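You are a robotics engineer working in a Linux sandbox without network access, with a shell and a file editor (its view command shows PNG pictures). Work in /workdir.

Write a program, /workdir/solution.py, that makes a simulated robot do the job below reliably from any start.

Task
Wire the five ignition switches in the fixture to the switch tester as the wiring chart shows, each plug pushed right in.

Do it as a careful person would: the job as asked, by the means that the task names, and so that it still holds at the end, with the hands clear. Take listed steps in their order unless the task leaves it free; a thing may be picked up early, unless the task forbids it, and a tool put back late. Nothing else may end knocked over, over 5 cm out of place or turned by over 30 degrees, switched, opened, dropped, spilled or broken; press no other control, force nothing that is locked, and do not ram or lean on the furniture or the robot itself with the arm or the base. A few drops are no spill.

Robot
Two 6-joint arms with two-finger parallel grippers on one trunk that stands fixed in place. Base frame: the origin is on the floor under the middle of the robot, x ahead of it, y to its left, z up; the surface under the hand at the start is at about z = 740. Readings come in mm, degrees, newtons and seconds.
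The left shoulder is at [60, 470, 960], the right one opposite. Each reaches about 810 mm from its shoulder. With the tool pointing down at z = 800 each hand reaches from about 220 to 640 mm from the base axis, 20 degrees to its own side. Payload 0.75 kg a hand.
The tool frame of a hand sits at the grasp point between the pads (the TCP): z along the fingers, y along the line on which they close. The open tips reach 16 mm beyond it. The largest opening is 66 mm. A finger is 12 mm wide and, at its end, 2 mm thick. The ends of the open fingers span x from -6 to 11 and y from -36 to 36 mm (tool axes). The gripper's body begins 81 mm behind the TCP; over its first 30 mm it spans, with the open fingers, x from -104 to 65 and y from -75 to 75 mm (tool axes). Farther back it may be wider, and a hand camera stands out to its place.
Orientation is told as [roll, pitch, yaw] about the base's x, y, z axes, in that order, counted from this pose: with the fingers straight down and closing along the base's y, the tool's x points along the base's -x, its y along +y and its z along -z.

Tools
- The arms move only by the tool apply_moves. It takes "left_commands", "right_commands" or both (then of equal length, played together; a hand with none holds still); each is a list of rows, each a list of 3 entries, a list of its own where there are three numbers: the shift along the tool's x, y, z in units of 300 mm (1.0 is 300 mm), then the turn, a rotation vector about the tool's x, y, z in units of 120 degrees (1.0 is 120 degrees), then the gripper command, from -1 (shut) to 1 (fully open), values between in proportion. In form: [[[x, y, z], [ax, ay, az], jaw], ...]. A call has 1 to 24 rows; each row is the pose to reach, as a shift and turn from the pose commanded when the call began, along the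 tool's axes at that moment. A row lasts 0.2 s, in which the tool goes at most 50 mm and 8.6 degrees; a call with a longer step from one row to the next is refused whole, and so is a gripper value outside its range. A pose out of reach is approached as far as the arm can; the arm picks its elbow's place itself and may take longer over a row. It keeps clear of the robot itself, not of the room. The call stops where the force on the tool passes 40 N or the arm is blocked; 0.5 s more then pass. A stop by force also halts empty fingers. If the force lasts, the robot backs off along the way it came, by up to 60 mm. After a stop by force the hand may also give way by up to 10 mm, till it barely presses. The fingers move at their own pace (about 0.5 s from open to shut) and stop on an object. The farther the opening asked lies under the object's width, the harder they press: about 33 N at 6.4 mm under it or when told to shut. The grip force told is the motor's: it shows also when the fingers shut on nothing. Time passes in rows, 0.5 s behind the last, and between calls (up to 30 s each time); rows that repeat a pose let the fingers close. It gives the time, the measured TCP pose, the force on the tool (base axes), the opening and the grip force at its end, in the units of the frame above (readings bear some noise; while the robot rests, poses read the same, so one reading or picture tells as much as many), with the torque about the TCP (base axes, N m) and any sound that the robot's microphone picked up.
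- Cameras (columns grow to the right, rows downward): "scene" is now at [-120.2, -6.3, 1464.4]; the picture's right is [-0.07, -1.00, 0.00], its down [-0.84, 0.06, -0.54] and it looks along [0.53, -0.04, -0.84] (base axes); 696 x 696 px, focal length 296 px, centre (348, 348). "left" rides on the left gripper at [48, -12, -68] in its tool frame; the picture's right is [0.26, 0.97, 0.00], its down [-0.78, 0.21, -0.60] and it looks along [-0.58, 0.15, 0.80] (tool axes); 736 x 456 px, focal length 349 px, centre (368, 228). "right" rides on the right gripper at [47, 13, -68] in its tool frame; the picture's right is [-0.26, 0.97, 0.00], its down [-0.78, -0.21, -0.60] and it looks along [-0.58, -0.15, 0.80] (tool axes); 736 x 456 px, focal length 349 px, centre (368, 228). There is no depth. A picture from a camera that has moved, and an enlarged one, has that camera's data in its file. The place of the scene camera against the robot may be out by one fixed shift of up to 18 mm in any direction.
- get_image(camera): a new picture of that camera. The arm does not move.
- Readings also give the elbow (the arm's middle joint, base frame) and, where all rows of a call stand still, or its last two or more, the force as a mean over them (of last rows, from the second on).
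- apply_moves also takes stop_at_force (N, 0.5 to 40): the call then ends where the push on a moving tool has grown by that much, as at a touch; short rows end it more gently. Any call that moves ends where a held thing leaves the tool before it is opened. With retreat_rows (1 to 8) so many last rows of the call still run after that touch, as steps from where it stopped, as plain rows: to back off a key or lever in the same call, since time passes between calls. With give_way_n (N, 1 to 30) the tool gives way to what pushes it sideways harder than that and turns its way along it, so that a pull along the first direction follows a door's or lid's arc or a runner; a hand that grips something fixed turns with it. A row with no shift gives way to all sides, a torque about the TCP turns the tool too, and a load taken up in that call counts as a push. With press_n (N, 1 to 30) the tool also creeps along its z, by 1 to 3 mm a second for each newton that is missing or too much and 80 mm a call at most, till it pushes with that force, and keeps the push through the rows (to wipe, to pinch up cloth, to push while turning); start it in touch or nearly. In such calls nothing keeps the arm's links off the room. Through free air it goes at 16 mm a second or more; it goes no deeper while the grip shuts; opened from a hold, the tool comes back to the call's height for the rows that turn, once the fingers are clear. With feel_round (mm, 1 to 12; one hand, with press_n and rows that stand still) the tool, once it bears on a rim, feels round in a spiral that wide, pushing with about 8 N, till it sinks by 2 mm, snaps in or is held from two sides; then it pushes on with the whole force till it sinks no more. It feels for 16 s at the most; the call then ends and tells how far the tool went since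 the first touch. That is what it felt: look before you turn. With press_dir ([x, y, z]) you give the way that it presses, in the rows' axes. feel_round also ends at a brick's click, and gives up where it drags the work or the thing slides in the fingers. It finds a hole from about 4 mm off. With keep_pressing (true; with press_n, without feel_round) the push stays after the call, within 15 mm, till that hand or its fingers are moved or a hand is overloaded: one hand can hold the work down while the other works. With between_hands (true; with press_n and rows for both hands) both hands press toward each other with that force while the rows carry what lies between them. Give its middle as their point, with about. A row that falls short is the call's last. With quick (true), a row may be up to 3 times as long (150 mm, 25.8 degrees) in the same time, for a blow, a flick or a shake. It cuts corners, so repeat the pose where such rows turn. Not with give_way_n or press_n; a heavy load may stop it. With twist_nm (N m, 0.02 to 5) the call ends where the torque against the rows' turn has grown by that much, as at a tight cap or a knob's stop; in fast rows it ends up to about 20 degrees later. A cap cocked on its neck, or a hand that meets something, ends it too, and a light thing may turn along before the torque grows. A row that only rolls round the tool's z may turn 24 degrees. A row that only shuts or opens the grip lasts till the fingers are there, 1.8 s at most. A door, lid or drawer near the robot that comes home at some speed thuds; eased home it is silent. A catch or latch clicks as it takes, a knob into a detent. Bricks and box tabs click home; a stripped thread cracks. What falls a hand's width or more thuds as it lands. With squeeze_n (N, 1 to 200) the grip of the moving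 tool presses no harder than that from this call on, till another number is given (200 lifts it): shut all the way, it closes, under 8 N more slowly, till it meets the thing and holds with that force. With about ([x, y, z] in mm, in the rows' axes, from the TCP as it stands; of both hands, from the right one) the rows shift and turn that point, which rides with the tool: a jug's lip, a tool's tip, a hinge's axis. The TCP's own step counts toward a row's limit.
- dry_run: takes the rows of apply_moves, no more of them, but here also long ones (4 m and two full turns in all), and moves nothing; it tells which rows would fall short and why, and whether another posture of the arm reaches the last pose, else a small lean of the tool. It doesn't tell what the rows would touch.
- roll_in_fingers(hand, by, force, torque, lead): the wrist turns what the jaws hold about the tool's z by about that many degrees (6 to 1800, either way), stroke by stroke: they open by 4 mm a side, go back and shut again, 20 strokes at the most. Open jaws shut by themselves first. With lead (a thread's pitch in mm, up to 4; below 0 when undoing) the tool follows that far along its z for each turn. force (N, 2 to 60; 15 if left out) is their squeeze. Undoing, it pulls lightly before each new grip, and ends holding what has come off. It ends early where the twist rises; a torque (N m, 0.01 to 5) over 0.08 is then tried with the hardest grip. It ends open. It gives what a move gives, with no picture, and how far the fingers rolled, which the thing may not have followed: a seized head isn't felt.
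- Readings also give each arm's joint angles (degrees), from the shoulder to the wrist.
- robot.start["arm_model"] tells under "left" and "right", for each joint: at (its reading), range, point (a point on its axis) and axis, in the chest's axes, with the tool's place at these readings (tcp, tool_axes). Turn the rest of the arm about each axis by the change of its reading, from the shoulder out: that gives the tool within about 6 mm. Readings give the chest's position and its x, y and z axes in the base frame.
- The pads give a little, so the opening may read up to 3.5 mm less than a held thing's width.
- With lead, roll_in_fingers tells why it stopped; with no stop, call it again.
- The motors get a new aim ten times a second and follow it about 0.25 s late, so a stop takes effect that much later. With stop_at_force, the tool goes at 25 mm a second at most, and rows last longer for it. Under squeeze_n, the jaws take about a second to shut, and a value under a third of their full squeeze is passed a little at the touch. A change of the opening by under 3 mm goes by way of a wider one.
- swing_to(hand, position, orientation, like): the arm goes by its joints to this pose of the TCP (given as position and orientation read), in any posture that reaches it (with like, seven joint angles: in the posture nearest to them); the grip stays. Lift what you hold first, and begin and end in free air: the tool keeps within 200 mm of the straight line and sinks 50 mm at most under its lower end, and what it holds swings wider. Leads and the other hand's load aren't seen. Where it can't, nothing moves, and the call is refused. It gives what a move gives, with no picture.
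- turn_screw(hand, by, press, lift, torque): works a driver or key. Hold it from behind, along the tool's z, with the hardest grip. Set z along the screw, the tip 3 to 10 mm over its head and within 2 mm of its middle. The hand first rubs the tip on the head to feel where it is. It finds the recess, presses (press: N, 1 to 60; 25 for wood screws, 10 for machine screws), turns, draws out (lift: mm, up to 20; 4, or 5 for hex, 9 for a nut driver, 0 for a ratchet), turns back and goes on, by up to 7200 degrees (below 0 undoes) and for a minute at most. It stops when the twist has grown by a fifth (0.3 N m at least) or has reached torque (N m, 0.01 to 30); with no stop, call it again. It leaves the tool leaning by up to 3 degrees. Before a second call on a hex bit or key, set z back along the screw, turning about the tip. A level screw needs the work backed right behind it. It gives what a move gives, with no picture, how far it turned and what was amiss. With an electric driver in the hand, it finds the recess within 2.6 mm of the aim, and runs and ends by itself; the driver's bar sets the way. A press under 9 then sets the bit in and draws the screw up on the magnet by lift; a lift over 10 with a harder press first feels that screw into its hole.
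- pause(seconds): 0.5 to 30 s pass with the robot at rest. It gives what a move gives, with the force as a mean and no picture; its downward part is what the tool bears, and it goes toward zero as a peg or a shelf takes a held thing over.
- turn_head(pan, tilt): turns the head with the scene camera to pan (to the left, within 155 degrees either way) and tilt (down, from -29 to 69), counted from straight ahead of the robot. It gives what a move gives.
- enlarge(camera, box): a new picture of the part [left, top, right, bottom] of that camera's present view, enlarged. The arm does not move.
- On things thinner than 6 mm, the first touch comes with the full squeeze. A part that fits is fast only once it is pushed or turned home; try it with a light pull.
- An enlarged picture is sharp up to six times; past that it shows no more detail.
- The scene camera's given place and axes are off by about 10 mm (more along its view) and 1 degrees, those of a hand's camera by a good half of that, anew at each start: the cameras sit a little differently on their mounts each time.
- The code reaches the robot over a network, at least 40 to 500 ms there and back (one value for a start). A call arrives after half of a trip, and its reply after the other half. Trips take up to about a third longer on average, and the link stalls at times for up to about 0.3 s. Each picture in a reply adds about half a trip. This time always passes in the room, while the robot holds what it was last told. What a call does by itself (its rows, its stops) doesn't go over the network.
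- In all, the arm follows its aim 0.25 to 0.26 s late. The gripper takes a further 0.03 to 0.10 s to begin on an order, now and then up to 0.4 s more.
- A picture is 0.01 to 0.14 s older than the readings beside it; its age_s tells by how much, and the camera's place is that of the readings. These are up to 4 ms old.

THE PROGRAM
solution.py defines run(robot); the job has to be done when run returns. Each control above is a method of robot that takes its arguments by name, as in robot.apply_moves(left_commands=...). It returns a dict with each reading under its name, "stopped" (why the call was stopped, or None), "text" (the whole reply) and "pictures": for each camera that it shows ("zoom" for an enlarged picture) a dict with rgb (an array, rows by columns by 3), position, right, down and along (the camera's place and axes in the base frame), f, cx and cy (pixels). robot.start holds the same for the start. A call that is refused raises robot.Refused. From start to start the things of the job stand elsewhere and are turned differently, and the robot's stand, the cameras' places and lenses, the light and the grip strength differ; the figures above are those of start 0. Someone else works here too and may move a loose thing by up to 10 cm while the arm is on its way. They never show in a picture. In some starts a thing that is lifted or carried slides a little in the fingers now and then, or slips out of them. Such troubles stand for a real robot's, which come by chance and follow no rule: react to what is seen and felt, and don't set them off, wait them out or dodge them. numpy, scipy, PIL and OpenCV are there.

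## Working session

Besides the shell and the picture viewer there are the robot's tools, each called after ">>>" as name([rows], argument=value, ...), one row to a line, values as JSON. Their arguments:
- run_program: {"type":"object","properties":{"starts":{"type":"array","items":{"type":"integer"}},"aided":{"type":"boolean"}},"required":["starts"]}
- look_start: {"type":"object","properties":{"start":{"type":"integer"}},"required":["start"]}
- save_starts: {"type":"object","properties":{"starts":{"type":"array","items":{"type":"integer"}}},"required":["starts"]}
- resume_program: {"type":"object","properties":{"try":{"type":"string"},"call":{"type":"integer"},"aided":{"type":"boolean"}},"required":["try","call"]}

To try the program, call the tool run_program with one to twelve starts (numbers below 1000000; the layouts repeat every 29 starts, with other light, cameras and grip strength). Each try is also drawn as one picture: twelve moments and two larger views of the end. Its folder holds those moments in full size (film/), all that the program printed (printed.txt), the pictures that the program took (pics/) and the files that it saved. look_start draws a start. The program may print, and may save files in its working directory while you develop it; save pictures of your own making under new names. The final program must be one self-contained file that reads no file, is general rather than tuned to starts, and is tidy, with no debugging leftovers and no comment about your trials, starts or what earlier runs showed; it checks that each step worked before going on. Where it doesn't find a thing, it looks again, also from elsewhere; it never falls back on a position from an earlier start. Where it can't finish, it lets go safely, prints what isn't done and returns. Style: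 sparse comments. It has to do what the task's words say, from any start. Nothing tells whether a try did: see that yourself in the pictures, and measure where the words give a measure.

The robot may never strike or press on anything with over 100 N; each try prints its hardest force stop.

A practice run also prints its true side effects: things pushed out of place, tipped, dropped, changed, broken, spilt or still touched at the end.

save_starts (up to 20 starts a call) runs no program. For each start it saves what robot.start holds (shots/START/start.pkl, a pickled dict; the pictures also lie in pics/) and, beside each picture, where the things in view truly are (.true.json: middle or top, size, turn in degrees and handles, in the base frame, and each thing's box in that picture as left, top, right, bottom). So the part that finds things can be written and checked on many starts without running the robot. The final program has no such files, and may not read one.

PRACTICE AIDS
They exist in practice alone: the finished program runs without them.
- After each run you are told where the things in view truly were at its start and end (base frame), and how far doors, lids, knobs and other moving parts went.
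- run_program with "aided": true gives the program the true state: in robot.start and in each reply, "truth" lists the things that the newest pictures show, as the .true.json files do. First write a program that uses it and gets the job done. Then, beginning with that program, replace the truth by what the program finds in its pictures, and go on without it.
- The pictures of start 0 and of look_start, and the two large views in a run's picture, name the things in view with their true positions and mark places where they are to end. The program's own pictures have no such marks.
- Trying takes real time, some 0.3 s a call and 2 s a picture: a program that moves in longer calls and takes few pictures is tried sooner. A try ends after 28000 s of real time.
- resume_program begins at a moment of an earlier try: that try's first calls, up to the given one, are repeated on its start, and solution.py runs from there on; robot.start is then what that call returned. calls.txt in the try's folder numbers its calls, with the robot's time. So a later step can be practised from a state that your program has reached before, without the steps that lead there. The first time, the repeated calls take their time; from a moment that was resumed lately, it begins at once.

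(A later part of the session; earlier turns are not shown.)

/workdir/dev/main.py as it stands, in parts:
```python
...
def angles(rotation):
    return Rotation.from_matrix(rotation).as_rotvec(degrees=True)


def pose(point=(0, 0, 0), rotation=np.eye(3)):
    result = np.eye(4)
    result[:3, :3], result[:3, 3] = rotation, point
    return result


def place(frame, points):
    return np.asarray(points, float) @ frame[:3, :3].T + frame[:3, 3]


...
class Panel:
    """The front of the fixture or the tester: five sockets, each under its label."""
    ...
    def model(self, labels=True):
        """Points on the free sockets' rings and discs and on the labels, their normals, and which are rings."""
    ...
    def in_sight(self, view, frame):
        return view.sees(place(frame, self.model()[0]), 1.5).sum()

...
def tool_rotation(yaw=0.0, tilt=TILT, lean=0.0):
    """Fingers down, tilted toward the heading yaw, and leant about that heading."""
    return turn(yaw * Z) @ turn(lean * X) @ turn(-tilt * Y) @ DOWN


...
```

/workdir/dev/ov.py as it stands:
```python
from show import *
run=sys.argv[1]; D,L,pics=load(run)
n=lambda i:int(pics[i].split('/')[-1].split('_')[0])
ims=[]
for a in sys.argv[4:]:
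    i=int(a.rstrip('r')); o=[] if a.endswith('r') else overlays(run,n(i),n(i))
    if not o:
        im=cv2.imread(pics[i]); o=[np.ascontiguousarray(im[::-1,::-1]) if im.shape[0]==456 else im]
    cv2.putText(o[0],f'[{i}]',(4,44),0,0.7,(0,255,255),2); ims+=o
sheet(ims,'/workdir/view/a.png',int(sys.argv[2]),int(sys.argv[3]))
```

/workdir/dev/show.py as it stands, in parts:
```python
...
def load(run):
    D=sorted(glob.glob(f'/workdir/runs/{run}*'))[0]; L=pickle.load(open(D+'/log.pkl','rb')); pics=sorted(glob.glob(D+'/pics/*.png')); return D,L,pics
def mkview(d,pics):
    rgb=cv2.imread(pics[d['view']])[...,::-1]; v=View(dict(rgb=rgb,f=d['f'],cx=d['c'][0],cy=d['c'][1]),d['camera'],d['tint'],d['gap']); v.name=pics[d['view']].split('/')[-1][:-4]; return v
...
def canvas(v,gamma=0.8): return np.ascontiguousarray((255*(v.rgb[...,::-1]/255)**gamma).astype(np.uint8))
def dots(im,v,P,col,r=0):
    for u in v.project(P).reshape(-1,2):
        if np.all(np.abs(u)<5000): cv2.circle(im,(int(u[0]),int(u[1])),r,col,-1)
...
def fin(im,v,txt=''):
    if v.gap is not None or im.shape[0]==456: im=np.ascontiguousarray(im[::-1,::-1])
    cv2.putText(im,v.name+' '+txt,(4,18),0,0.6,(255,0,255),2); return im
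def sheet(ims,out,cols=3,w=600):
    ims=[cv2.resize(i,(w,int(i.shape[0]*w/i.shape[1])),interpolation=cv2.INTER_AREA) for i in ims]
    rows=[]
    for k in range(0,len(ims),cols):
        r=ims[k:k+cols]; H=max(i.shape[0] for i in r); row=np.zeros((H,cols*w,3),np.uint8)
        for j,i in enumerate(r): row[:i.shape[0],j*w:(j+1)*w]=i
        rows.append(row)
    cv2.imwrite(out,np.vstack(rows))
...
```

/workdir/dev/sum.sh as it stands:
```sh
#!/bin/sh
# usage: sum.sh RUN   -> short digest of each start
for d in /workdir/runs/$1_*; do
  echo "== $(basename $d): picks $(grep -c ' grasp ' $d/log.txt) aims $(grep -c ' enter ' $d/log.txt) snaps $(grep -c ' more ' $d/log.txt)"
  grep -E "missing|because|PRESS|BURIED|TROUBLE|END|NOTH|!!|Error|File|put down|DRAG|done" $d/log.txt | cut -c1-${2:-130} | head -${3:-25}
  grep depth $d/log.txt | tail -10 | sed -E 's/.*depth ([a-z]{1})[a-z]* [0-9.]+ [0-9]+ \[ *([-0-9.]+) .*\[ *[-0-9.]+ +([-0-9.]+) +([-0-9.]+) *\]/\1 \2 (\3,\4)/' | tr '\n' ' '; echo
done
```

```bash
cd /workdir; sh dev/sum.sh 023 130 14
```

```text
== 023_start108: picks 12 aims 10 snaps 10
[54]   BURIED 0.25210084033613445
   !! call 138 t 385.8 stopped in row 4 (left hand): the held thing left the tool; the commanded pose is now the measured one ['st
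[55]   because the left arm was stopped: stopped in row 4 (left hand): the held thing left the tool; the commanded pose is now the
[55] TROUBLE the left arm was stopped: stopped in row 4 (left hand): the held thing left the tool; the commanded pose is now the m
[63]   because the red plug was not seen in the fingers
[63]   put down [370.  120.  747.9] 70
[63] TROUBLE the red plug was not seen in the fingers
[65] PRESS [('yellow', 0)]
[149] END []
r -0.2 (-1.,1.5) y 0.4 (-1.5,-0.1) g -0.6 (-0.7,0.5) b 0. (-0.7,-0.) w 0.4 (-4.5,-0.2) r -0.1 (0.4,-0.3) y -0.3 (-0.5,0.8) g -0.5 (0.1,-0.9) b -0.3 (-1.5,-1.2) w -0.5 (-2.,0.6) 
== 023_start182: picks 10 aims 11 snaps 10
[121]   missing {'red': 0, 'yellow': 0, 'green': 0, 'blue': 0, 'white': 1}
[124]   missing {'red': 0, 'yellow': 0, 'green': 0, 'blue': 0, 'white': 1}
[137] END []
r -0.2 (-1.6,0.2) y 0.3 (-2.4,0.6) g -0.5 (-0.5,-0.) b 0.2 (-1.9,-0.2) w 0.5 (-4.3,-0.5) r 0. (-1.2,-0.) y -0.2 (0.,-0.6) g -0.7 (1.,-0.9) b -0.1 (0.1,-0.3) w -0.2 (-3.2,0.8) 
== 023_start211: picks 10 aims 11 snaps 10
[18]   missing {'red': 0, 'yellow': 0, 'green': 0, 'blue': 0, 'white': 1}
[21]   missing {'red': 0, 'yellow': 0, 'green': 0, 'blue': 0, 'white': 1}
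[36]   missing {'red': 0, 'yellow': 0, 'green': 0, 'blue': 0, 'white': 1}
[39]   missing {'red': 0, 'yellow': 0, 'green': 0, 'blue': 0, 'white': 1}
[54]   missing {'red': 0, 'yellow': 0, 'green': 0, 'blue': 0, 'white': 1}
[57]   missing {'red': 0, 'yellow': 0, 'green': 0, 'blue': 0, 'white': 1}
[74]   missing {'red': 0, 'yellow': 0, 'green': 0, 'blue': 0, 'white': 1}
[77]   missing {'red': 0, 'yellow': 0, 'green': 0, 'blue': 0, 'white': 1}
[92]   missing {'red': 0, 'yellow': 0, 'green': 0, 'blue': 0, 'white': 1}
[106]   missing {'red': 0, 'yellow': 0, 'green': 0, 'blue': 0, 'white': 1}
[109]   missing {'red': 0, 'yellow': 0, 'green': 0, 'blue': 0, 'white': 1}
[124]   missing {'red': 0, 'yellow': 0, 'green': 0, 'blue': 0, 'white': 1}
[127]   missing {'red': 0, 'yellow': 0, 'green': 0, 'blue': 0, 'white': 1}
[142]   missing {'red': 0, 'yellow': 0, 'green': 0, 'blue': 0, 'white': 1}
r 0.2 (-1.8,0.) y -0.5 (-1.,5.5) g -0.2 (-1.3,-0.1) b -0.1 (0.1,-0.7) w -0. (-2.7,-0.2) r 0. (-1.3,-1.) y 0. (-0.3,-0.3) g -0.8 (-1.7,-0.3) b -0.3 (-0.4,-3.8) w -0.1 (-1.2,0.4) 
== 023_start58: picks 28 aims 4 snaps 3
[21] TROUBLE forced tug
[32]   because the sockets were not seen from the hand
[32]   put down [440.  100.  747.9] 70
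[32] TROUBLE the sockets were not seen from the hand
[49]   because the fingers missed the white plug
[49] TROUBLE the fingers missed the white plug
[54] TROUBLE forced tug
[78]   because the sockets were not seen from the hand
[78]   put down [440.  240.  747.9] 70
[78] TROUBLE the sockets were not seen from the hand
[89]   because the sockets were not seen from the hand
[89]   put down [440.  240.  747.9] 70
[89] TROUBLE the sockets were not seen from the hand
[94] TROUBLE forced tug
g -0.3 (-0.,-0.9) w 0.2 (-2.6,0.2) r 0.3 (-1.6,0.5) y -0.2 (-0.1,0.5) g -0.2 (-0.3,-0.8) w 0.2 (-2.6,0.2) r 0.3 (-1.4,0.3) y -0.1 (-0.1,0.5) g -0.2 (-0.3,-0.8) w 0.2 (-2.5,0.2) 
== 023_start61: picks 10 aims 11 snaps 10
[128] END []
r -0.4 (-1.8,0.1) y 0.3 (-2.1,-0.4) g -0.4 (1.2,0.3) b 0. (-0.5,-0.) w 0.4 (-2.3,-0.8) r -0.8 (-0.5,-1.7) y -0.3 (-0.6,1.) g -0.7 (-1.6,-1.4) b -0.5 (-0.4,-0.9) w 0.2 (-1.8,0.5) 
== 023_start69: picks 12 aims 11 snaps 10
[100]   because the green plug has to be picked up anew
[100]   put down [360.   40.  747.9] 70
[100] TROUBLE the green plug has to be picked up anew
[110]   because the green plug lies badly in the fingers
[110]   put down [360.  140.  747.9] 70
[110] TROUBLE the green plug lies badly in the fingers
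[145] END []
r -0.2 (0.5,0.1) y -0.2 (-1.5,0.2) g -0.6 (0.8,0.4) b -0.3 (0.,-0.) w 0.2 (-1.4,0.1) r -0.2 (0.3,-0.3) y -0.5 (-1.,0.9) g -0.3 (0.3,-0.) b -0.4 (-0.1,-1.2) w -0.2 (-0.7,0.3) 
== 023_start86: picks 10 aims 12 snaps 10
[122]   missing {'red': 0, 'yellow': 0, 'green': 0, 'blue': 0, 'white': 1}
[125]   missing {'red': 0, 'yellow': 0, 'green': 0, 'blue': 0, 'white': 1}
[138] END []
r -0.4 (-1.6,1.3) y -0.2 (-2.4,0.) g -0.5 (-0.8,0.1) b -0.1 (-0.8,0.2) w -0.3 (-3.8,0.3) r -0.6 (-0.6,-0.1) y 0.1 (-1.,0.5) g -0.7 (1.2,-0.6) b -0.3 (0.2,-1.1) w -0.2 (-0.5,0.2) 
== 023_start90: picks 11 aims 10 snaps 10
[19] TROUBLE forced tug
[57] TROUBLE forced tug
[86]   because the white plug has to be picked up anew
[86]   put down [ 330.  -280.   747.9] -70
[86] TROUBLE the white plug has to be picked up anew
[91] TROUBLE forced tug
[118] TROUBLE the left arm can't reach that far
[153] END []
r 0.2 (-1.,-0.4) y 0.5 (-3.1,-1.) g -0.3 (0.1,0.2) b 0.1 (-2.4,0.1) w 0.5 (-3.6,-0.8) r -0. (-2.,-1.1) y 0. (-2.2,0.4) g -0.5 (1.9,-0.8) b -0.5 (-0.1,-1.3) w 0.2 (-2.4,0.6) 
```

```bash
cd /workdir; grep -v " dry " runs/023_start58/log.txt | head -90 | cut -c1-170
```

```text
/workdir/runs/023_start58
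[17]   face 678 360 [-0.1 -0.1  0. ] -0.1
[18]   face 805 450 [-0. -0. -0.] 0.1
[20]   FLIP white [449.  -55.9 746.4]
[20] white 0 [470.8 303.4 746.4] 84
[21]   TUG down 4 [1.4 0.4 3. ] [ 0.4 -0.7  3.2]
[21]   TUG down 2 [-5.7  5.8  2.1] [-3.3  2.7 -0.7]
[21]   TUG down 0 [ 3.1 -1.7 -3.1] [-1.3 -0.1 -0.7]
[21]   TUG down -2 [-3.   2.1  2.3] [-1.5 -0.8 -4.1]
[21]   TUG down -4 [-7.8  5.3  1.6] [-1.  -0.1 -5.4]
[21]   TUG down -6 [ 3.2 -2.5  0.9] [ 0.2 -0.9 -6.5]
[21]   TUG down -8 [ 1.3 -1.2  2.8] [-0.9  0.1 -8.2]
[21]   TUG left [467.  253.5 746.4] 78.0 0.0 16 0 0 0 0 1 0 gap 0.1 to [383.3 203.6 746.4]
[21] TROUBLE forced tug
[22]   face 680 360 [-0.1 -0.   0. ] -0.1
[23]   face 805 450 [-0. -0. -0.] 0.1
[25] white 0 [471.1 304.1 746.4] 84
[26]   lying 0.90 65 [-11.7  36.5  -2.4] [-6.6 -6.7  6.1]
[27]   lying 0.90 60 [-2.4 -7.6 -7.5] [ 0.2 -0.7 -2.5]
[27]   grasp 0.5 12 0 -6 0 0 1 0 err [ 0.2  0.8 -0.4] [-7.6  3.5  5.7]
[27]   down 17.4 err [-0.1 -2.   3.1] [-9.9  4.1 11.8]
[28]   lifted cover 0.00 tail 0.50
[29]   held 22 [-1.6  0.  -3.9] [ 0.  -6.2 -0. ] gap 11.9
[30]   sight False [-37.2   1.4  69.3] -> [-37.2   1.4  69.3]
[31]   sight False [-58.4 -24.4  86.4] -> [-58.4 -24.4  86.4]
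[32]   sight False [-40.2  27.   60.6] -> [-40.2  27.   60.6]
[32]   because the sockets were not seen from the hand
[32]   put down [440.  100.  747.9] 70
[32] TROUBLE the sockets were not seen from the hand
[33]   face 679 360 [-0.1 -0.   0. ] -0.1
[34]   face 805 450 [-0. -0. -0.] 0.1
[36] white 1 [ 435.9 -254.6  746.4] -96
[37]   lying 0.93 71 [-2.3  0.8 -1.3] [ 1.  -1.2  0.6]
[38]   lying 0.93 73 [-0.5 -0.8 -0.7] [ 0.7 -1.7  0.3]
[38]   grasp 0.0 33 0 0 0 0 1 0 err [ 0.1  0.3 -2.1] [-3.2 -2.1  3.1]
[38]   down 15.7 err [0.  0.9 0.9] [-0.7 -0.3  7.3]
[39]   lifted cover 0.00 tail 1.00
[40]   held 34 [ 3.7 -0.3 -1.5] [0.4 2.1 0.5] gap 11.6
[41]   sight True [-35.6  -0.2  74. ] -> [-34.7   0.7  73.8]
[42]   held 46 [ 1.4  0.1 -0.1] [ 0.1  3.4 -0.7] gap 11.6
[43]   sight True [-22.8  -3.8  -2.5] -> [-21.7  -3.4  -2.5]
[43]   aim [-16.2  -0.   -0.4] 0.0 0.5
[43]   aim [-15.4   0.8  -1. ] 0.0 0.5
[43]   aim [-12.4   0.3   0.4] 0.0 0.5
[43]   enter [-8.1  0.  -0. ] [-8.9 -7.1  5.1]
[43]   push 5 [-6.5 -0.2 -0. ] [-8.1 -4.   3. ] []
[43]   push 9 [-5.3  0.1 -0.2] [-14.9  -5.1   2.6] []
[43]   push 13 [-2.3  0.2  0.1] [-15.3  -4.    0.7] []
[43]   push 17 [-0.1  0.1 -0.2] [-22.   -4.6   3.3] ['heard: snap']
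[43]   more 20 [-0.   0.2 -0.3] [-26.3  -5.8   4.9] ['heard: snap']
[44]   face 678 360 [-0.1  0.   0. ] -0.1
[45]   face 759 450 [-0. -0. -0.] 0.1
[45]   depth white 0.98 74 [ 0.2 -0.   0. ] [ 0.7 -2.   0.3]
[47] white 0 [473.   84.4 746.4] -16
[48]   lying 0.77 40 [-23.9  20.4 -16.7] [6.3 4.6 3. ]
[49]   lying 1.00 72 [-3.4 -0.3 -5.7] [-2.2 -5.2 -1.7]
[49]   grasp 0.0 21 0 0 0 0 1 0 err [ 3.4 -1.2  7.1] [-5.3  5.5  9.6]
[49]   down 15.6 err [ 5.5 -4.2 11.6] [-8.3  8.  17.7]
[49]   because the fingers missed the white plug
[49] TROUBLE the fingers missed the white plug
[50]   face 679 360 [-0.1 -0.   0. ] -0.0
[51]   face 732 450 [-0. -0. -0.] 0.1
[51]   depth white 0.97 74 [ 0.2 -0.   0. ] [ 0.6 -2.2  0.3]
[53] white 0 [479.   82.1 746.4] -16
[54]   TUG down 4 [-4.9  5.2  2.9] [-0.6  0.7  2. ]
[54]   TUG down 2 [-3.3  4.   2.1] [-0.3  0.3  0.8]
[54]   TUG down 0 [-4.9  6.8  1.5] [-0.7  2.3 -2.8]
[54]   TUG down -2 [-4.1  3.4  2.4] [ 0.4 -0.  -2.2]
[54]   TUG down -4 [-1.3  3.9  1.4] [ 0.7 -0.2 -4.9]
[54]   TUG down -6 [-1.4  2.3  2.3] [ 0.   0.3 -6.8]
[54]   TUG down -8 [-2.1  3.5  2.4] [ 0.4  0.4 -9.7]
[54]   TUG left [429.5  93.  746.4] -6.000000000000001 1.7 38 0 12 0 0 1 0 gap 2.2 to [340.  103.7 746.4]
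[54] TROUBLE forced tug
[55]   face 679 360 [-0.1 -0.   0. ] -0.0
[56]   face 732 450 [-0. -0. -0.] 0.1
[56]   depth white 0.97 74 [ 0.2 -0.   0. ] [ 0.7 -2.1  0.3]
[58] yellow 1 [ 453.5 -360.8  746.4] -96
[59]   lying 0.97 63 [-2.3 -1.2 -1.8] [ 2.   2.  -1.2]
[60]   lying 1.00 66 [-0.5  0.3  0.4] [-0.8 -1.4  0.3]
[60]   grasp 0.0 22 0 0 0 0 1 0 err [ 1.5 -0.3 -1. ] [ 0.2 -0.4  2.1]
[60]   down 14.1 err [ 2.6 -0.4  0.6] [-7.6 -4.1  9.1]
[61]   lifted cover 0.00 tail 1.00
[62]   held 52 [-1.4 -0.1 -0.5] [-0.2  0.9 -0.3] gap 11.8
[63]   sight True [-38.7  -2.9  70. ] -> [-39.2  -2.   69.7]
[64]   held 54 [-1.6  0.1 -0.3] [ 0.6  0.3 -0.5] gap 11.8
[65]   sight True [-20.2  -1.2  -1.9] -> [-19.5  -0.9  -2. ]
[65]   aim [-16.8   0.1  -2.1] -0.05575443455304602 0.24726867686630616
[65]   aim [-12.4   1.9   2.9] -0.05575443455304602 0.24726867686630616
[65]   aim [-14.3  -1.   -2.5] -0.05575443455304602 0.24726867686630616
[65]   aim [-12.8  -0.4  -2.7] -0.05575443455304602 0.24726867686630616
```

```bash
cd /workdir/dev; ls ../runs/023_start58/pics | grep png | head -34 | tr '\n' ' '; python3 ov.py 023_start58 3 560 8 9 10 11 12 13 30 31 32
```

```text
000_left.png 000_right.png 000_scene.png 004_zoom.png 005_zoom.png 006_zoom.png 007_zoom.png 008_zoom.png 009_zoom.png 012_left.png 015_left.png 018_left.png 021_left.png 024_left.png 028_right.png 031_right.png 034_right.png 037_zoom.png 038_zoom.png 039_zoom.png 040_zoom.png 041_zoom.png 061_zoom.png 062_zoom.png 063_zoom.png 064_zoom.png 067_left.png 069_left.png 076_left.png 077_zoom.png 080_left.png 082_left.png 084_left.png 092_zoom.png 
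```

View /workdir/view/a.png

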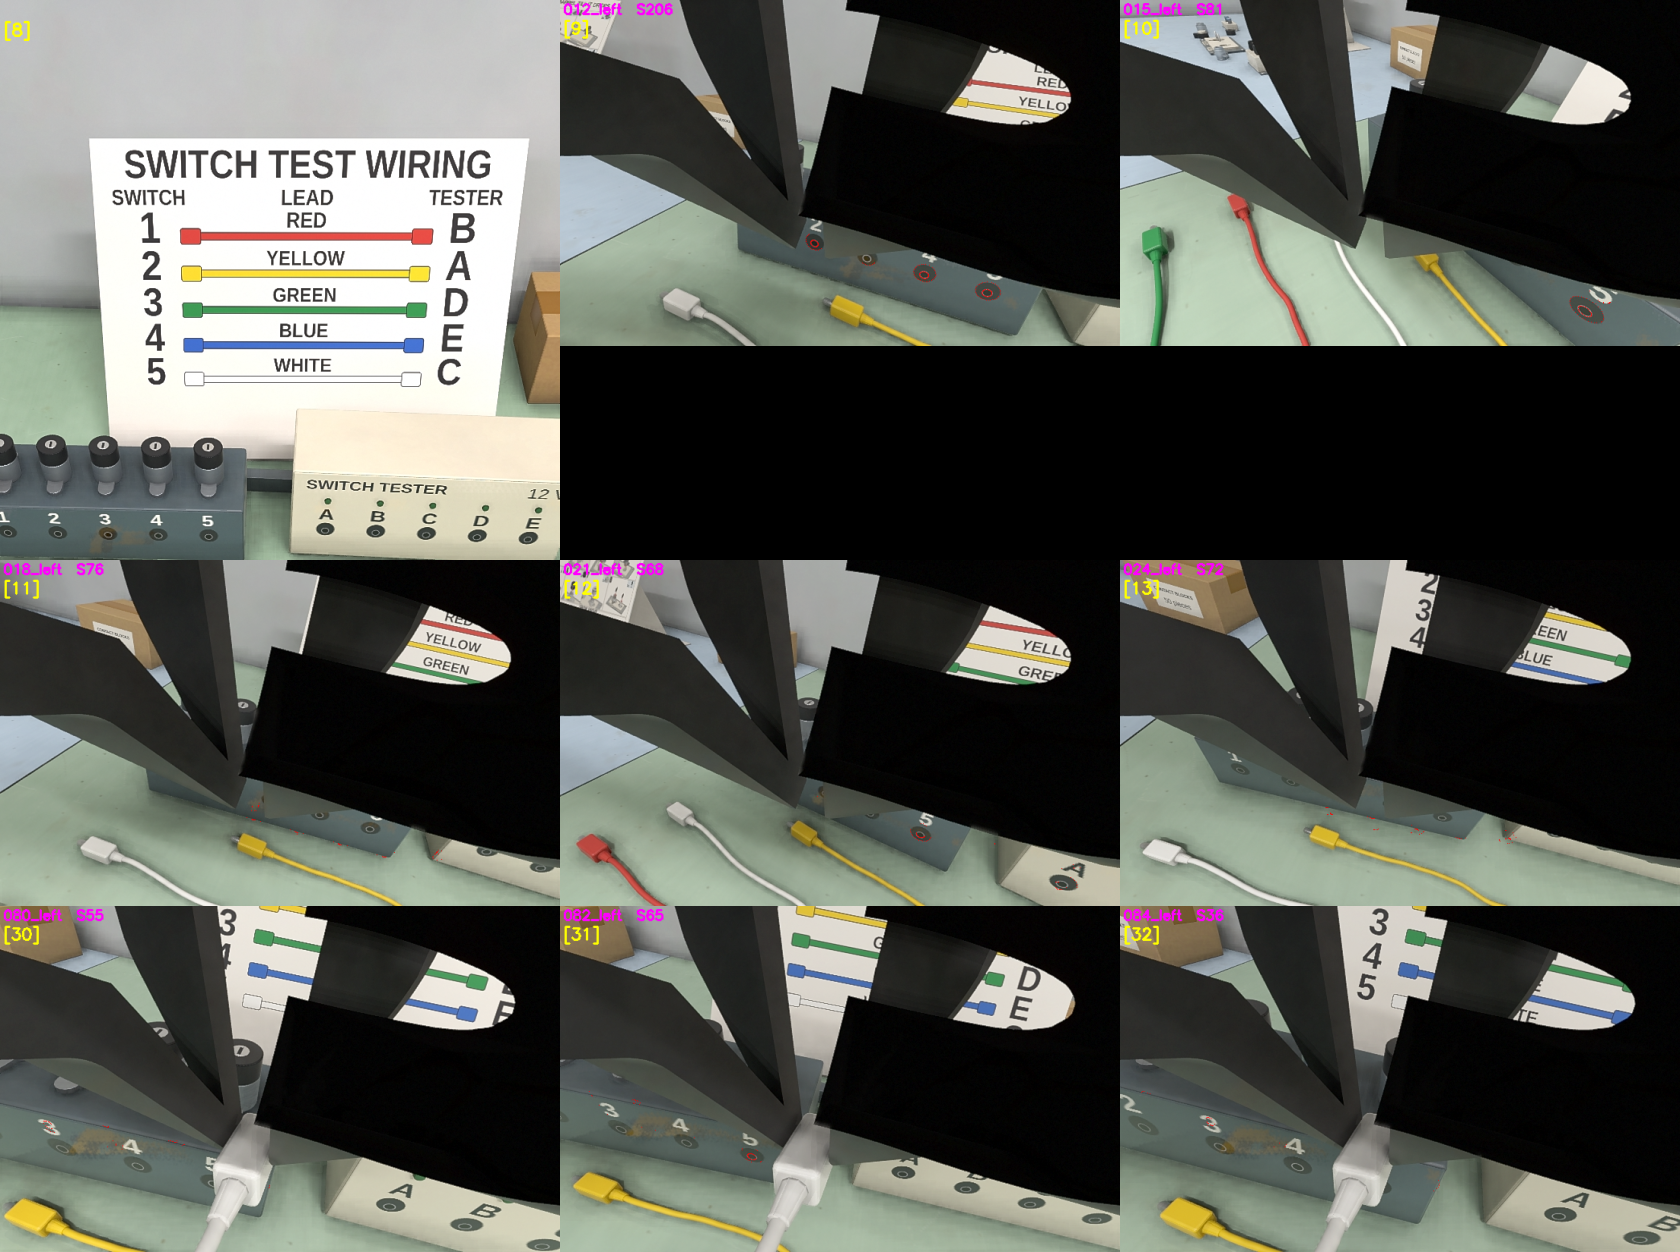

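```bash
cd /workdir/dev; cat > hk7.py <<'EOF'
from show import *
import os
np.set_printoptions(precision=1,suppress=True,linewidth=200)
D,L,pics=load('023_start58')
for name,a,k,r,t in L:
    if name=='find_fingers':
        d=a[0]; print('fingers f',d['f'],d['c'],d['camera'][:3,3],d['camera'][:3,2].round(2),None if r is None else (r[:3,3],angles(r[:3,:3])))
    if name=='fit' and a[1]['gap'] is not None and a[1]['view']<34:
        start,prior=a[2],a[3]
        print(a[1]['view'],a[1]['camera'][:3,3],'start',place(inv(prior),start[:3,3]),angles(prior[:3,:3].T@start[:3,:3]),'seen',place(inv(prior),r[0][:3,3]),angles(prior[:3,:3].T@r[0][:3,:3]),len(r[1]),r[1].mean(0))
print()
for D in sorted(glob.glob('/workdir/runs/02*')+glob.glob('/workdir/runs/019*')):
    L=pickle.load(open(D+'/log.pkl','rb'))
    out=[]
    for name,a,k,r,t in L:
        if name=='find_fingers' and r is not None:
            d=a[0]; out.append(f"f{d['f']:.0f} {place(inv(r),d['camera'][:3,3])}")
    n=[len(r[1]) for name,a,k,r,t in L if name=='fit' and a[1]['gap'] is not None][:7]
    print(D.split('/')[-1],*out,n)
EOF
python3 hk7.py
```

```text
fingers f 348.7 [368. 228.] [ 47.6 -12.9 -67.5] [-0.6  0.1  0.8] (array([13.9,  3.2, -4.2]), array([0.6, 0.3, 0.4]))
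fingers f 348.7 [368. 228.] [ 47.4  12.8 -68.3] [-0.6 -0.1  0.8] (array([ 4.5,  2.5, -1.8]), array([-0.3, -0.1,  0.2]))
9 [ 33.9 -17.  -63. ] start [ -0.  -15.2   5.3] [ 2.5 -0.   0. ] seen [  5.1 -15.1   0.4] [-0.2 -0.  -2.7] 206 [  0.1 -37.6   0.1]
10 [ 33.9 -17.  -63. ] start [  8.5 -53.1  -6.6] [ 2.5 -0.  -0. ] seen [  0.8 -51.9  -1.5] [-2.2 -0.  -0.2] 81 [  0.1 -50.3   2.9]
11 [ 33.9 -17.  -63. ] start [ 13.9 -33.2 -54.9] [7.5 0.  6. ] seen [  9.1 -32.1 -53.6] [ 6.3 -0.   5.3] 76 [0.2 9.1 7.6]
12 [ 33.9 -17.  -63. ] start [-16.8 -56.   26.5] [-0.  0.  6.] seen [ -8.7 -55.8  20.1] [-2.7 -0.   2.1] 68 [  0.1 -37.6   1.9]
13 [ 33.9 -17.  -63. ] start [ 11.1  -4.8 -76.9] [-7.5 -0.   6. ] seen [  9.8  -5.8 -74.3] [-5.6  0.   7.2] 72 [ 0.2 -0.8  6.5]
14 [ 42.8  10.5 -66.5] start [-24.    4.9   0.6] [0. 0. 0.] seen [-25.8   5.3   2.2] [-1.4 -0.1 -0.7] 736 [ 0.2  0.9 11.2]
15 [ 42.8  10.5 -66.5] start [ 4.6 -9.9  2.1] [0. 0. 0.] seen [ 6.2 -9.7  0.3] [-1.8 -0.1 -2.4] 308 [ 0.2 11.9 14.2]
16 [ 42.8  10.5 -66.5] start [-0.  2. -1.] [0. 0. 0.] seen [-2.8  1.3  1.8] [-0.2 -0.1  0. ] 514 [ 0.2 31.4 11.5]
30 [ 33.9 -17.  -63. ] start [-9.1 10.  -4.2] [0. 0. 0.] seen [-7.2 12.9 -7.2] [ 0.9 -0.   0.3] 55 [0.1 5.6 5.1]
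31 [ 33.9 -17.  -63. ] start [  3.7   0.5 -25.2] [ 2.5  0.  -0. ] seen [  2.3  -0.5 -23.5] [ 1.1 -0.  -0.6] 65 [ 0.1 -9.9  7.1]
32 [ 33.9 -17.  -63. ] start [ -3.2   9.4 -12.3] [ 2.5 -0.   0. ] seen [ -2.5   9.8 -12.2] [ 0.6 -0.  -0.5] 36 [ 0.1 23.6  1.1]

019_start24 f349 [ 42.2 -12.6 -67. ] f349 [ 48.2  12.5 -54.7] [660, 403, 596, 775, 506, 705, 710]
019_start25 f349 [ 51.4 -10.4 -71.2] f349 [ 46.8  12.7 -63.3] [702, 423, 658, 746, 573, 677, 694]
019_start26 f349 [ 55.3 -15.  -69.5] f349 [ 41.7  15.9 -64.3] [679, 460, 680, 611, 345, 438, 670]
019_start31 f349 [ 55.4 -12.6 -76.7] f349 [ 46.1  14.7 -68.9] [628, 470, 673, 789, 488, 616, 651]
019_start33 f349 [ 44.5  -8.9 -63.6] f349 [ 46.4   9.1 -65. ] [658, 429, 542, 617, 501, 600, 494]
019_start36 f349 [ 43.   -9.2 -72.8] f349 [ 48.3  11.2 -67. ] [534, 369, 378, 646, 490, 717, 303]
019_start37 f349 [ 59.9 -15.4 -74.7] f349 [ 51.1  14.8 -77.4] [598, 386, 686, 750, 474, 604, 661]
019_start40 f349 [ 44.2 -14.1 -63.9] f349 [ 53.5  18.  -79.6] [587, 338, 606, 788, 492, 651, 665]
019_start43 f349 [ 49.1  -8.8 -74.8] f349 [ 51.    9.8 -72.7] [680, 432, 524, 806, 438, 637, 674]
019_start57 f349 [ 43.9 -17.3 -63.6] f349 [ 40.8  10.3 -66.1] [481, 311, 669, 789, 475, 440, 600]
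020_start59 f349 [ 49.4  -9.6 -66.8] f349 [ 41.8  14.2 -61.3] [530, 422, 610, 345, 478, 525, 614]
021_start124 f349 [ 46.3  -8.9 -67. ] f349 [ 41.   13.1 -66.4] [448, 401, 609, 686, 456, 480, 662]
021_start153 f349 [ 46.2 -13.1 -67.8] f349 [ 47.4   9.9 -66.3] [438, 433, 650, 768, 550, 576, 684]
021_start32 f349 [ 50.4 -10.3 -70.5] f349 [ 41.1   8.9 -68.5] [677, 419, 589, 350, 497, 421, 452]
021_start39 f349 [ 49.6 -15.1 -61.5] f349 [ 46.5   5.7 -64.9] [710, 464, 667, 449, 268, 579, 403]
021_start50 f349 [ 48.5 -14.5 -66.9] f349 [ 54.6  17.8 -69.1] [557, 446, 678, 713, 491, 702, 745]
021_start66 f349 [ 44.7 -11.9 -69.8] f349 [ 49.5  12.3 -69. ] [366, 465, 598, 805, 569, 662, 694]
021_start79 f349 [ 51.3 -13.  -73.1] f349 [ 48.5   8.7 -61.2] [268, 442, 639, 563, 471, 733, 727]
021_start95 f349 [ 44.7 -10.9 -59.5] f349 [ 51.1  10.3 -68.8] [484, 389, 608, 751, 459, 700, 680]
023_start108 f349 [ 50.3 -18.2 -72. ] f349 [ 47.7  14.3 -69.6] [351, 414, 698, 557, 460, 642, 699]
023_start182 f349 [ 42.8 -13.3 -71.4] f349 [ 47.4  13.8 -73.1] [295, 355, 554, 718, 483, 571, 687]
023_start211 f349 [ 38.8  -7.5 -54.3] f349 [ 52.3  17.  -71.3] [310, 488, 573, 807, 515, 669, 731]
023_start58 f349 [ 33.9 -17.  -63. ] f349 [ 42.8  10.5 -66.5] [206, 81, 76, 68, 72, 736, 308]
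023_start61 f349 [ 40.1  -9.7 -63.6] f349 [ 55.4  17.4 -75.1] [572, 403, 388, 777, 535, 659, 719]
023_start69 f349 [ 49.8  -9.1 -65.8] f349 [ 55.7   5.9 -67. ] [617, 334, 694, 804, 487, 774, 734]
023_start86 f349 [ 50.4  -8.  -71. ] f349 [ 55.8   6.6 -73.3] [599, 415, 680, 809, 485, 727, 719]
023_start90 f349 [ 33.8 -11.7 -59.1] f349 [ 41.9  15.2 -72.4] [331, 305, 212, 429, 370, 457, 604]
```

```bash
cd /workdir/dev; cat > hk8.py <<'EOF'
from show import *
import os
np.set_printoptions(precision=1,suppress=True,linewidth=200)
def get(run,side):
    D,L,pics=load(run)
    for name,a,k,r,t in L:
        if name=='fit' and a[1]['gap'] is not None and (a[1]['camera'][1,3]<0)==(side=='left'):
            d=a[0]['panel']; p=Panel(d['origin']); p.__dict__.update(d); return mkview(a[1],pics),p
for run,side in (('023_start58','left'),('023_start90','left'),('023_start211','left'),('019_start37','left'),('019_start33','left'),('019_start24','right'),('021_start32','right'),('019_start40','right')):
    v,p=get(run,side); sign=1 if side=='left' else -1
    print(run,side,v.eye,len(p.model()[0]))
    for back, aside, height, yaw, tilt in ((125, 0, 125, 0, 32), (110, -40, 115, 35, 15), (115, 70, 85, -25, 42)):
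        for gap in (10,66):
            v.gap=gap
            print('  ',yaw,tilt,'gap',gap,[int(p.in_sight(v,inv(pose([-back,aside*sign,height],tool_rotation(yaw*sign,t))))) for t in range(-10,71,8)])
print(list(range(-10,71,8)))
EOF
python3 hk8.py
```

```text
023_start58 left [ 33.9 -17.  -63. ] 720
   0 32 gap 10 [0, 0, 0, 0, 0, 197, 652, 639, 384, 121, 9]
   0 32 gap 66 [566, 566, 566, 566, 566, 573, 693, 639, 384, 121, 9]
   35 15 gap 10 [0, 0, 5, 115, 210, 218, 330, 402, 342, 204, 38]
   35 15 gap 66 [507, 465, 426, 485, 556, 534, 529, 431, 342, 204, 38]
   -25 42 gap 10 [0, 0, 0, 0, 0, 0, 123, 457, 720, 646, 247]
   -25 42 gap 66 [598, 575, 566, 566, 566, 566, 550, 526, 617, 646, 247]
023_start90 left [ 33.8 -11.7 -59.1] 714
   0 32 gap 10 [143, 140, 103, 23, 31, 279, 652, 638, 377, 120, 8]
   0 32 gap 66 [677, 614, 565, 561, 561, 568, 688, 638, 377, 120, 8]
   35 15 gap 10 [212, 204, 280, 359, 449, 301, 363, 386, 345, 203, 42]
   35 15 gap 66 [561, 553, 484, 498, 575, 548, 527, 435, 345, 203, 42]
   -25 42 gap 10 [143, 143, 143, 143, 132, 94, 141, 451, 714, 654, 246]
   -25 42 gap 66 [714, 714, 714, 695, 594, 561, 561, 561, 633, 654, 246]
023_start211 left [ 38.8  -7.5 -54.3] 722
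   0 32 gap 10 [179, 144, 129, 128, 313, 624, 722, 661, 413, 162, 22]
   0 32 gap 66 [722, 681, 592, 568, 568, 636, 722, 661, 413, 162, 22]
   35 15 gap 10 [333, 433, 382, 401, 442, 432, 459, 468, 359, 216, 59]
   35 15 gap 66 [568, 568, 571, 657, 675, 622, 553, 468, 359, 216, 59]
   -25 42 gap 10 [183, 169, 137, 90, 40, 86, 348, 634, 722, 696, 331]
   -25 42 gap 66 [722, 722, 722, 722, 703, 577, 568, 599, 708, 696, 331]
019_start37 left [ 59.9 -15.4 -74.7] 715
   0 32 gap 10 [91, 145, 175, 343, 539, 715, 715, 715, 651, 406, 184]
   0 32 gap 66 [562, 562, 562, 545, 652, 715, 715, 715, 651, 406, 184]
   35 15 gap 10 [347, 432, 477, 469, 506, 549, 638, 559, 478, 359, 213]
   35 15 gap 66 [429, 567, 574, 631, 715, 715, 653, 559, 478, 359, 213]
   -25 42 gap 10 [143, 143, 135, 160, 357, 523, 668, 715, 715, 715, 662]
   -25 42 gap 66 [562, 562, 562, 553, 525, 464, 545, 708, 715, 715, 662]
019_start33 left [ 44.5  -8.9 -63.6] 715
   0 32 gap 10 [160, 137, 101, 160, 333, 622, 715, 677, 466, 229, 34]
   0 32 gap 66 [603, 571, 562, 562, 540, 655, 715, 677, 466, 229, 34]
   35 15 gap 10 [430, 421, 401, 439, 465, 503, 490, 484, 364, 237, 79]
   35 15 gap 66 [559, 515, 519, 585, 642, 652, 562, 484, 364, 237, 79]
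   -25 42 gap 10 [166, 142, 124, 82, 42, 124, 453, 675, 715, 715, 431]
   -25 42 gap 66 [715, 710, 686, 590, 553, 545, 557, 623, 715, 715, 431]
019_start24 right [ 48.2  12.5 -54.7] 809
   0 32 gap 10 [154, 196, 167, 295, 584, 809, 809, 809, 648, 365, 136]
   0 32 gap 66 [659, 659, 659, 659, 723, 809, 809, 809, 648, 365, 136]
   35 15 gap 10 [432, 622, 628, 574, 538, 544, 653, 602, 491, 368, 186]
   35 15 gap 66 [565, 574, 636, 670, 776, 779, 695, 602, 491, 368, 186]
   -25 42 gap 10 [163, 163, 161, 154, 354, 608, 760, 809, 809, 809, 645]
   -25 42 gap 66 [672, 668, 659, 659, 659, 659, 678, 801, 809, 809, 645]
021_start32 right [ 41.1   8.9 -68.5] 812
   0 32 gap 10 [194, 155, 119, 84, 162, 551, 812, 759, 530, 253, 51]
   0 32 gap 66 [731, 679, 661, 661, 625, 668, 812, 759, 530, 253, 51]
   35 15 gap 10 [336, 398, 464, 424, 492, 485, 489, 525, 423, 276, 100]
   35 15 gap 66 [661, 626, 570, 632, 681, 701, 655, 554, 423, 276, 100]
   -25 42 gap 10 [194, 177, 154, 127, 51, 74, 238, 631, 812, 806, 451]
   -25 42 gap 66 [812, 812, 805, 754, 652, 621, 624, 665, 789, 806, 451]
019_start40 right [ 53.5  18.  -79.6] 806
   0 32 gap 10 [196, 234, 194, 205, 397, 717, 806, 806, 682, 413, 170]
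   0 32 gap 66 [657, 657, 657, 649, 644, 779, 806, 806, 682, 413, 170]
   35 15 gap 10 [268, 347, 491, 505, 532, 484, 553, 623, 522, 396, 229]
   35 15 gap 66 [480, 511, 629, 637, 754, 797, 698, 623, 522, 396, 229]
   -25 42 gap 10 [67, 100, 133, 156, 271, 393, 661, 806, 806, 806, 689]
   -25 42 gap 66 [657, 657, 657, 657, 621, 517, 478, 681, 806, 806, 689]
[-10, -2, 6, 14, 22, 30, 38, 46, 54, 62, 70]
```

```bash
cd /workdir/dev; python3 - <<'EOF'
from show import *
ims=[]
for run,idx in (('019_start33',(9,10,11)),('023_start90',(9,10,11)),('023_start211',(9,10,11))):
    D,L,pics=load(run)
    for name,a,k,r,t in L:
        if name=='fit' and a[1]['view'] in idx and a[1]['gap'] is not None:
            v=mkview(a[1],pics); im=canvas(v); dots(im,v,place(r[0],r[1]),(0,0,255)); ims.append(fin(im,v,run+f' {len(r[1])}'))
sheet(ims,'/workdir/view/a.png',3,560)
EOF
```

```text
(no output)
```

View /workdir/view/a.png

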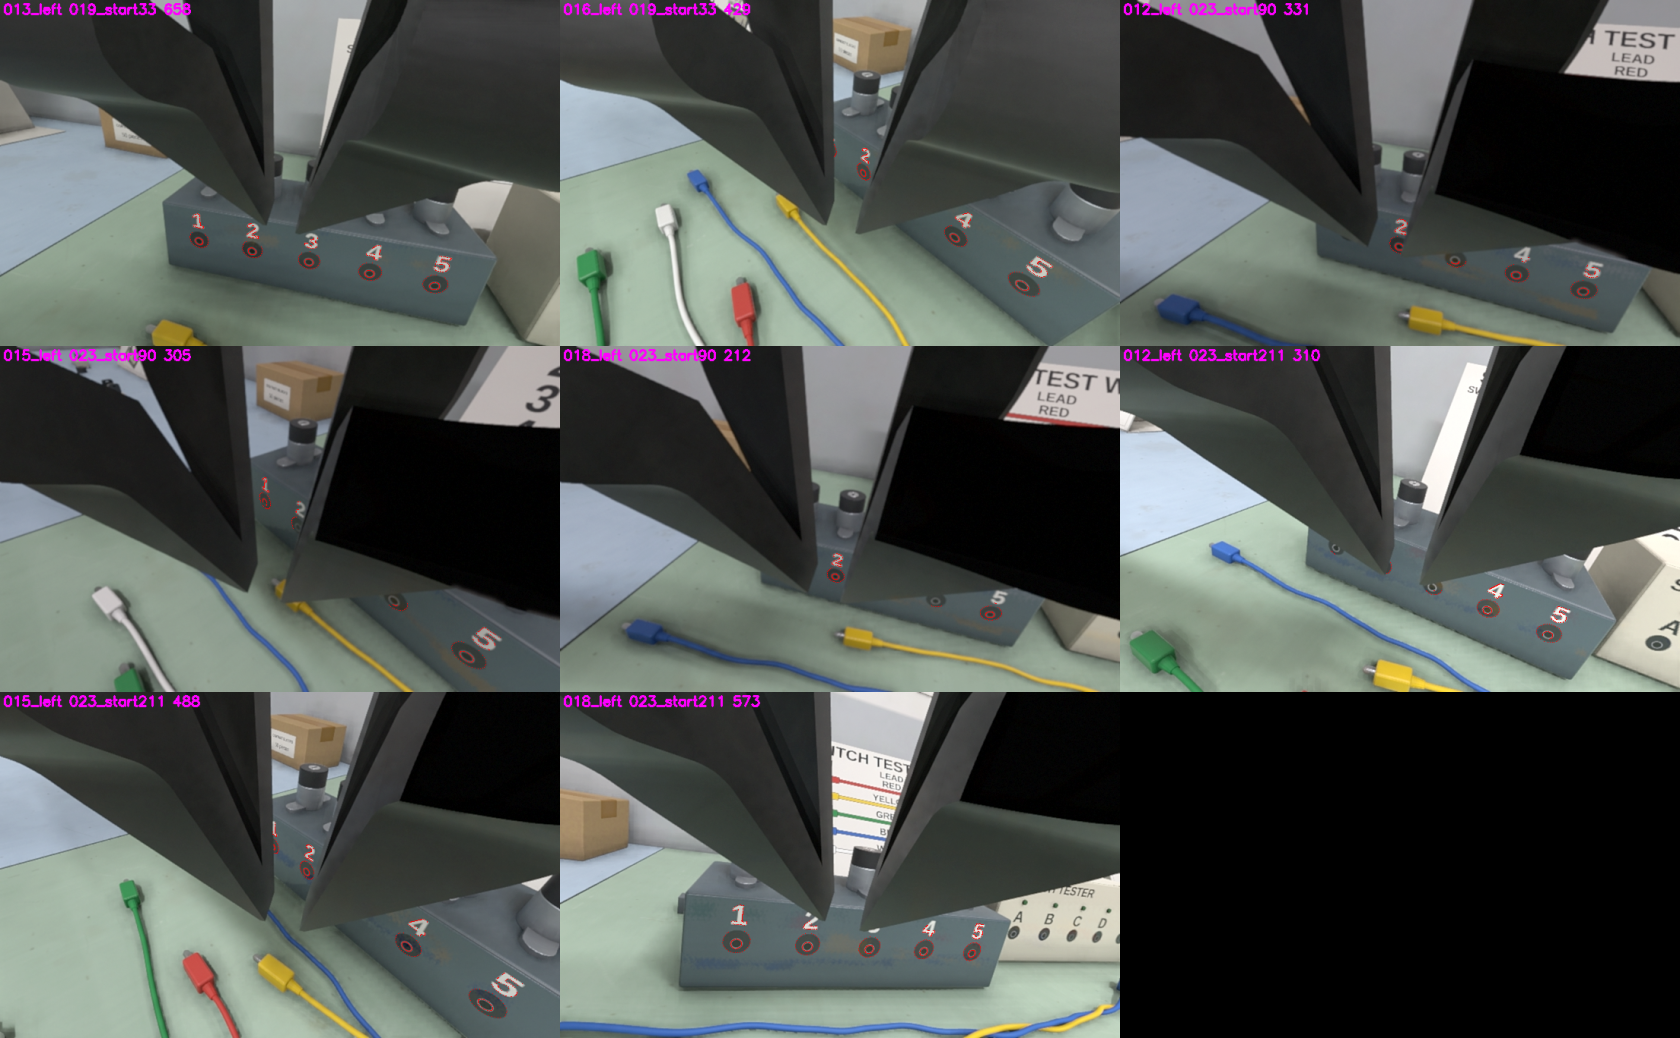

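```bash
cd /workdir/dev; grep -B1 -A7 "TUG" ../runs/023_start90/log.txt | grep -v -E " dry | face| depth|TUG down [420] |TUG down -[2]" | cut -c1-150; grep -B12 -A3 "can't reach" ../runs/023_start90/log.txt | cut -c1-150; python3 - <<'EOF'
from show import *
ims=[]
for run in ('023_start58','023_start211'):
    D,L,pics=load(run)
    k=0
    for name,a,kk,r,t in L:
        if name=='find_fingers':
            d=dict(a[0]); d['view']=k; k+=1
            v=mkview(d,pics); im=canvas(v,0.6)
            P=finger_pts=np.array([[x,s*(33-0.1+(2.47+0.43*u if x>0 else 0.1*u)),15.85-u] for s in (-1,1) for u in np.arange(0,30,1.5) for x in (-1.38-0.36*u,8.34+0.2*u)])
            dots(im,v,place(r,P),(0,0,255),1); ims.append(fin(im,v,run))
sheet(ims,'/workdir/view/a.png',2,736)
EOF
```

```text
[18] yellow 1 [ 470.4 -378.   746.4] -88
[19]   TUG right [ 468.5 -327.   746.4] -84.0 11.1 12 1 -18 -6 6 1 0 gap 2.8 to [ 386.7 -277.   746.4]
[19] TROUBLE forced tug
[23]   FLIP white [377.8 -55.5 746.4]
[23] yellow 1 [ 398.8 -339.   746.4] -112
[24]   lying 0.98 65 [-3.5  0.8  0.6] [2.5 8.1 9.4]
[25]   lying 1.00 68 [0.5 0.6 1.1] [-1.2  1.6 -0.1]
--
[56] blue 1 [ 424.2 -233.2  746.4] -76
[57]   TUG down -4 [-7.7 -7.6 11.3] [-0.4 -1.2 -0.1]
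[57]   TUG right [ 413.  -184.5  746.4] -78.0 0.8 16 0 0 0 6 1 0 gap 2.9 to [ 340.  -135.8  746.4]
[57] TROUBLE forced tug
[61]   FLIP white [328.2 151.5 746.4]
--
[90] white 1 [ 333.5 -291.8  746.4] -100
[91]   TUG down -4 [-4.5 -5.2  7.5] [-1.2 -1.3 -2.9]
[91]   TUG down -6 [-5.5 -6.  12.7] [-1.1 -1.3 -3. ]
[91]   TUG right [ 338.  -241.5  746.4] -90.0 0.0 38 0 0 0 0 1 0 gap 2.8 to [ 340.  -191.7  746.4]
[91] TROUBLE forced tug
--
[117] red 0 [321.1 127.9 746.4] 96
[118]   TUG down -4 [-7.9 15.3  9. ] [ 0.1 -0.2  0.9]
[118]   TUG down -6 [-6.7 11.8 11.3] [ 0.7 -0.8  0.7]
[118]   TUG left [ 293.  -124.5  746.4] 72.0 7.0 38 1 0 0 0 1 0 gap 2.7 to [ 340.  -174.2  746.4]
[118] TROUBLE the left arm can't reach that far
[115]   depth red 0.97 66 [-0.2  0.   0. ] [-2.2 -1.5  0.1]
[115]   depth yellow 0.99 70 [ 0.3  0.  -0. ] [-0.4 -2.8  1. ]
[115]   depth blue 0.98 66 [-0.5  0.1 -0. ] [-6.8 -0.6 -0.7]
[115]   depth white 0.88 75 [ 0.1 -0.   0. ] [ 1.4 -2.4  0.5]
[117] red 0 [321.1 127.9 746.4] 96
[118]   TUG down 4 [0.2 0.4 2.7] [-0.3  1.   1.9]
[118]   TUG down 2 [ 0.6 -0.9  1.5] [-1.4  0.2  1.5]
[118]   TUG down 0 [-4.7  8.7  6.6] [-1.   0.4  1. ]
[118]   TUG down -2 [-7.5 12.1  5.9] [-0.5  0.2  1.1]
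[118]   TUG down -4 [-7.9 15.3  9. ] [ 0.1 -0.2  0.9]
[118]   TUG down -6 [-6.7 11.8 11.3] [ 0.7 -0.8  0.7]
[118]   TUG left [ 293.  -124.5  746.4] 72.0 7.0 38 1 0 0 0 1 0 gap 2.7 to [ 340.  -174.2  746.4]
[118] TROUBLE the left arm can't reach that far
[119]   face 488 354 [ 0.2 -0.   0. ] 0.0
[119]   depth yellow 1.00 78 [0.5 0.1 0. ] [-1.8 -3.1 -0.6]
[119]   depth blue 0.97 76 [0.1 0.  0. ] [-1.4 -2.7 -0.1]
```

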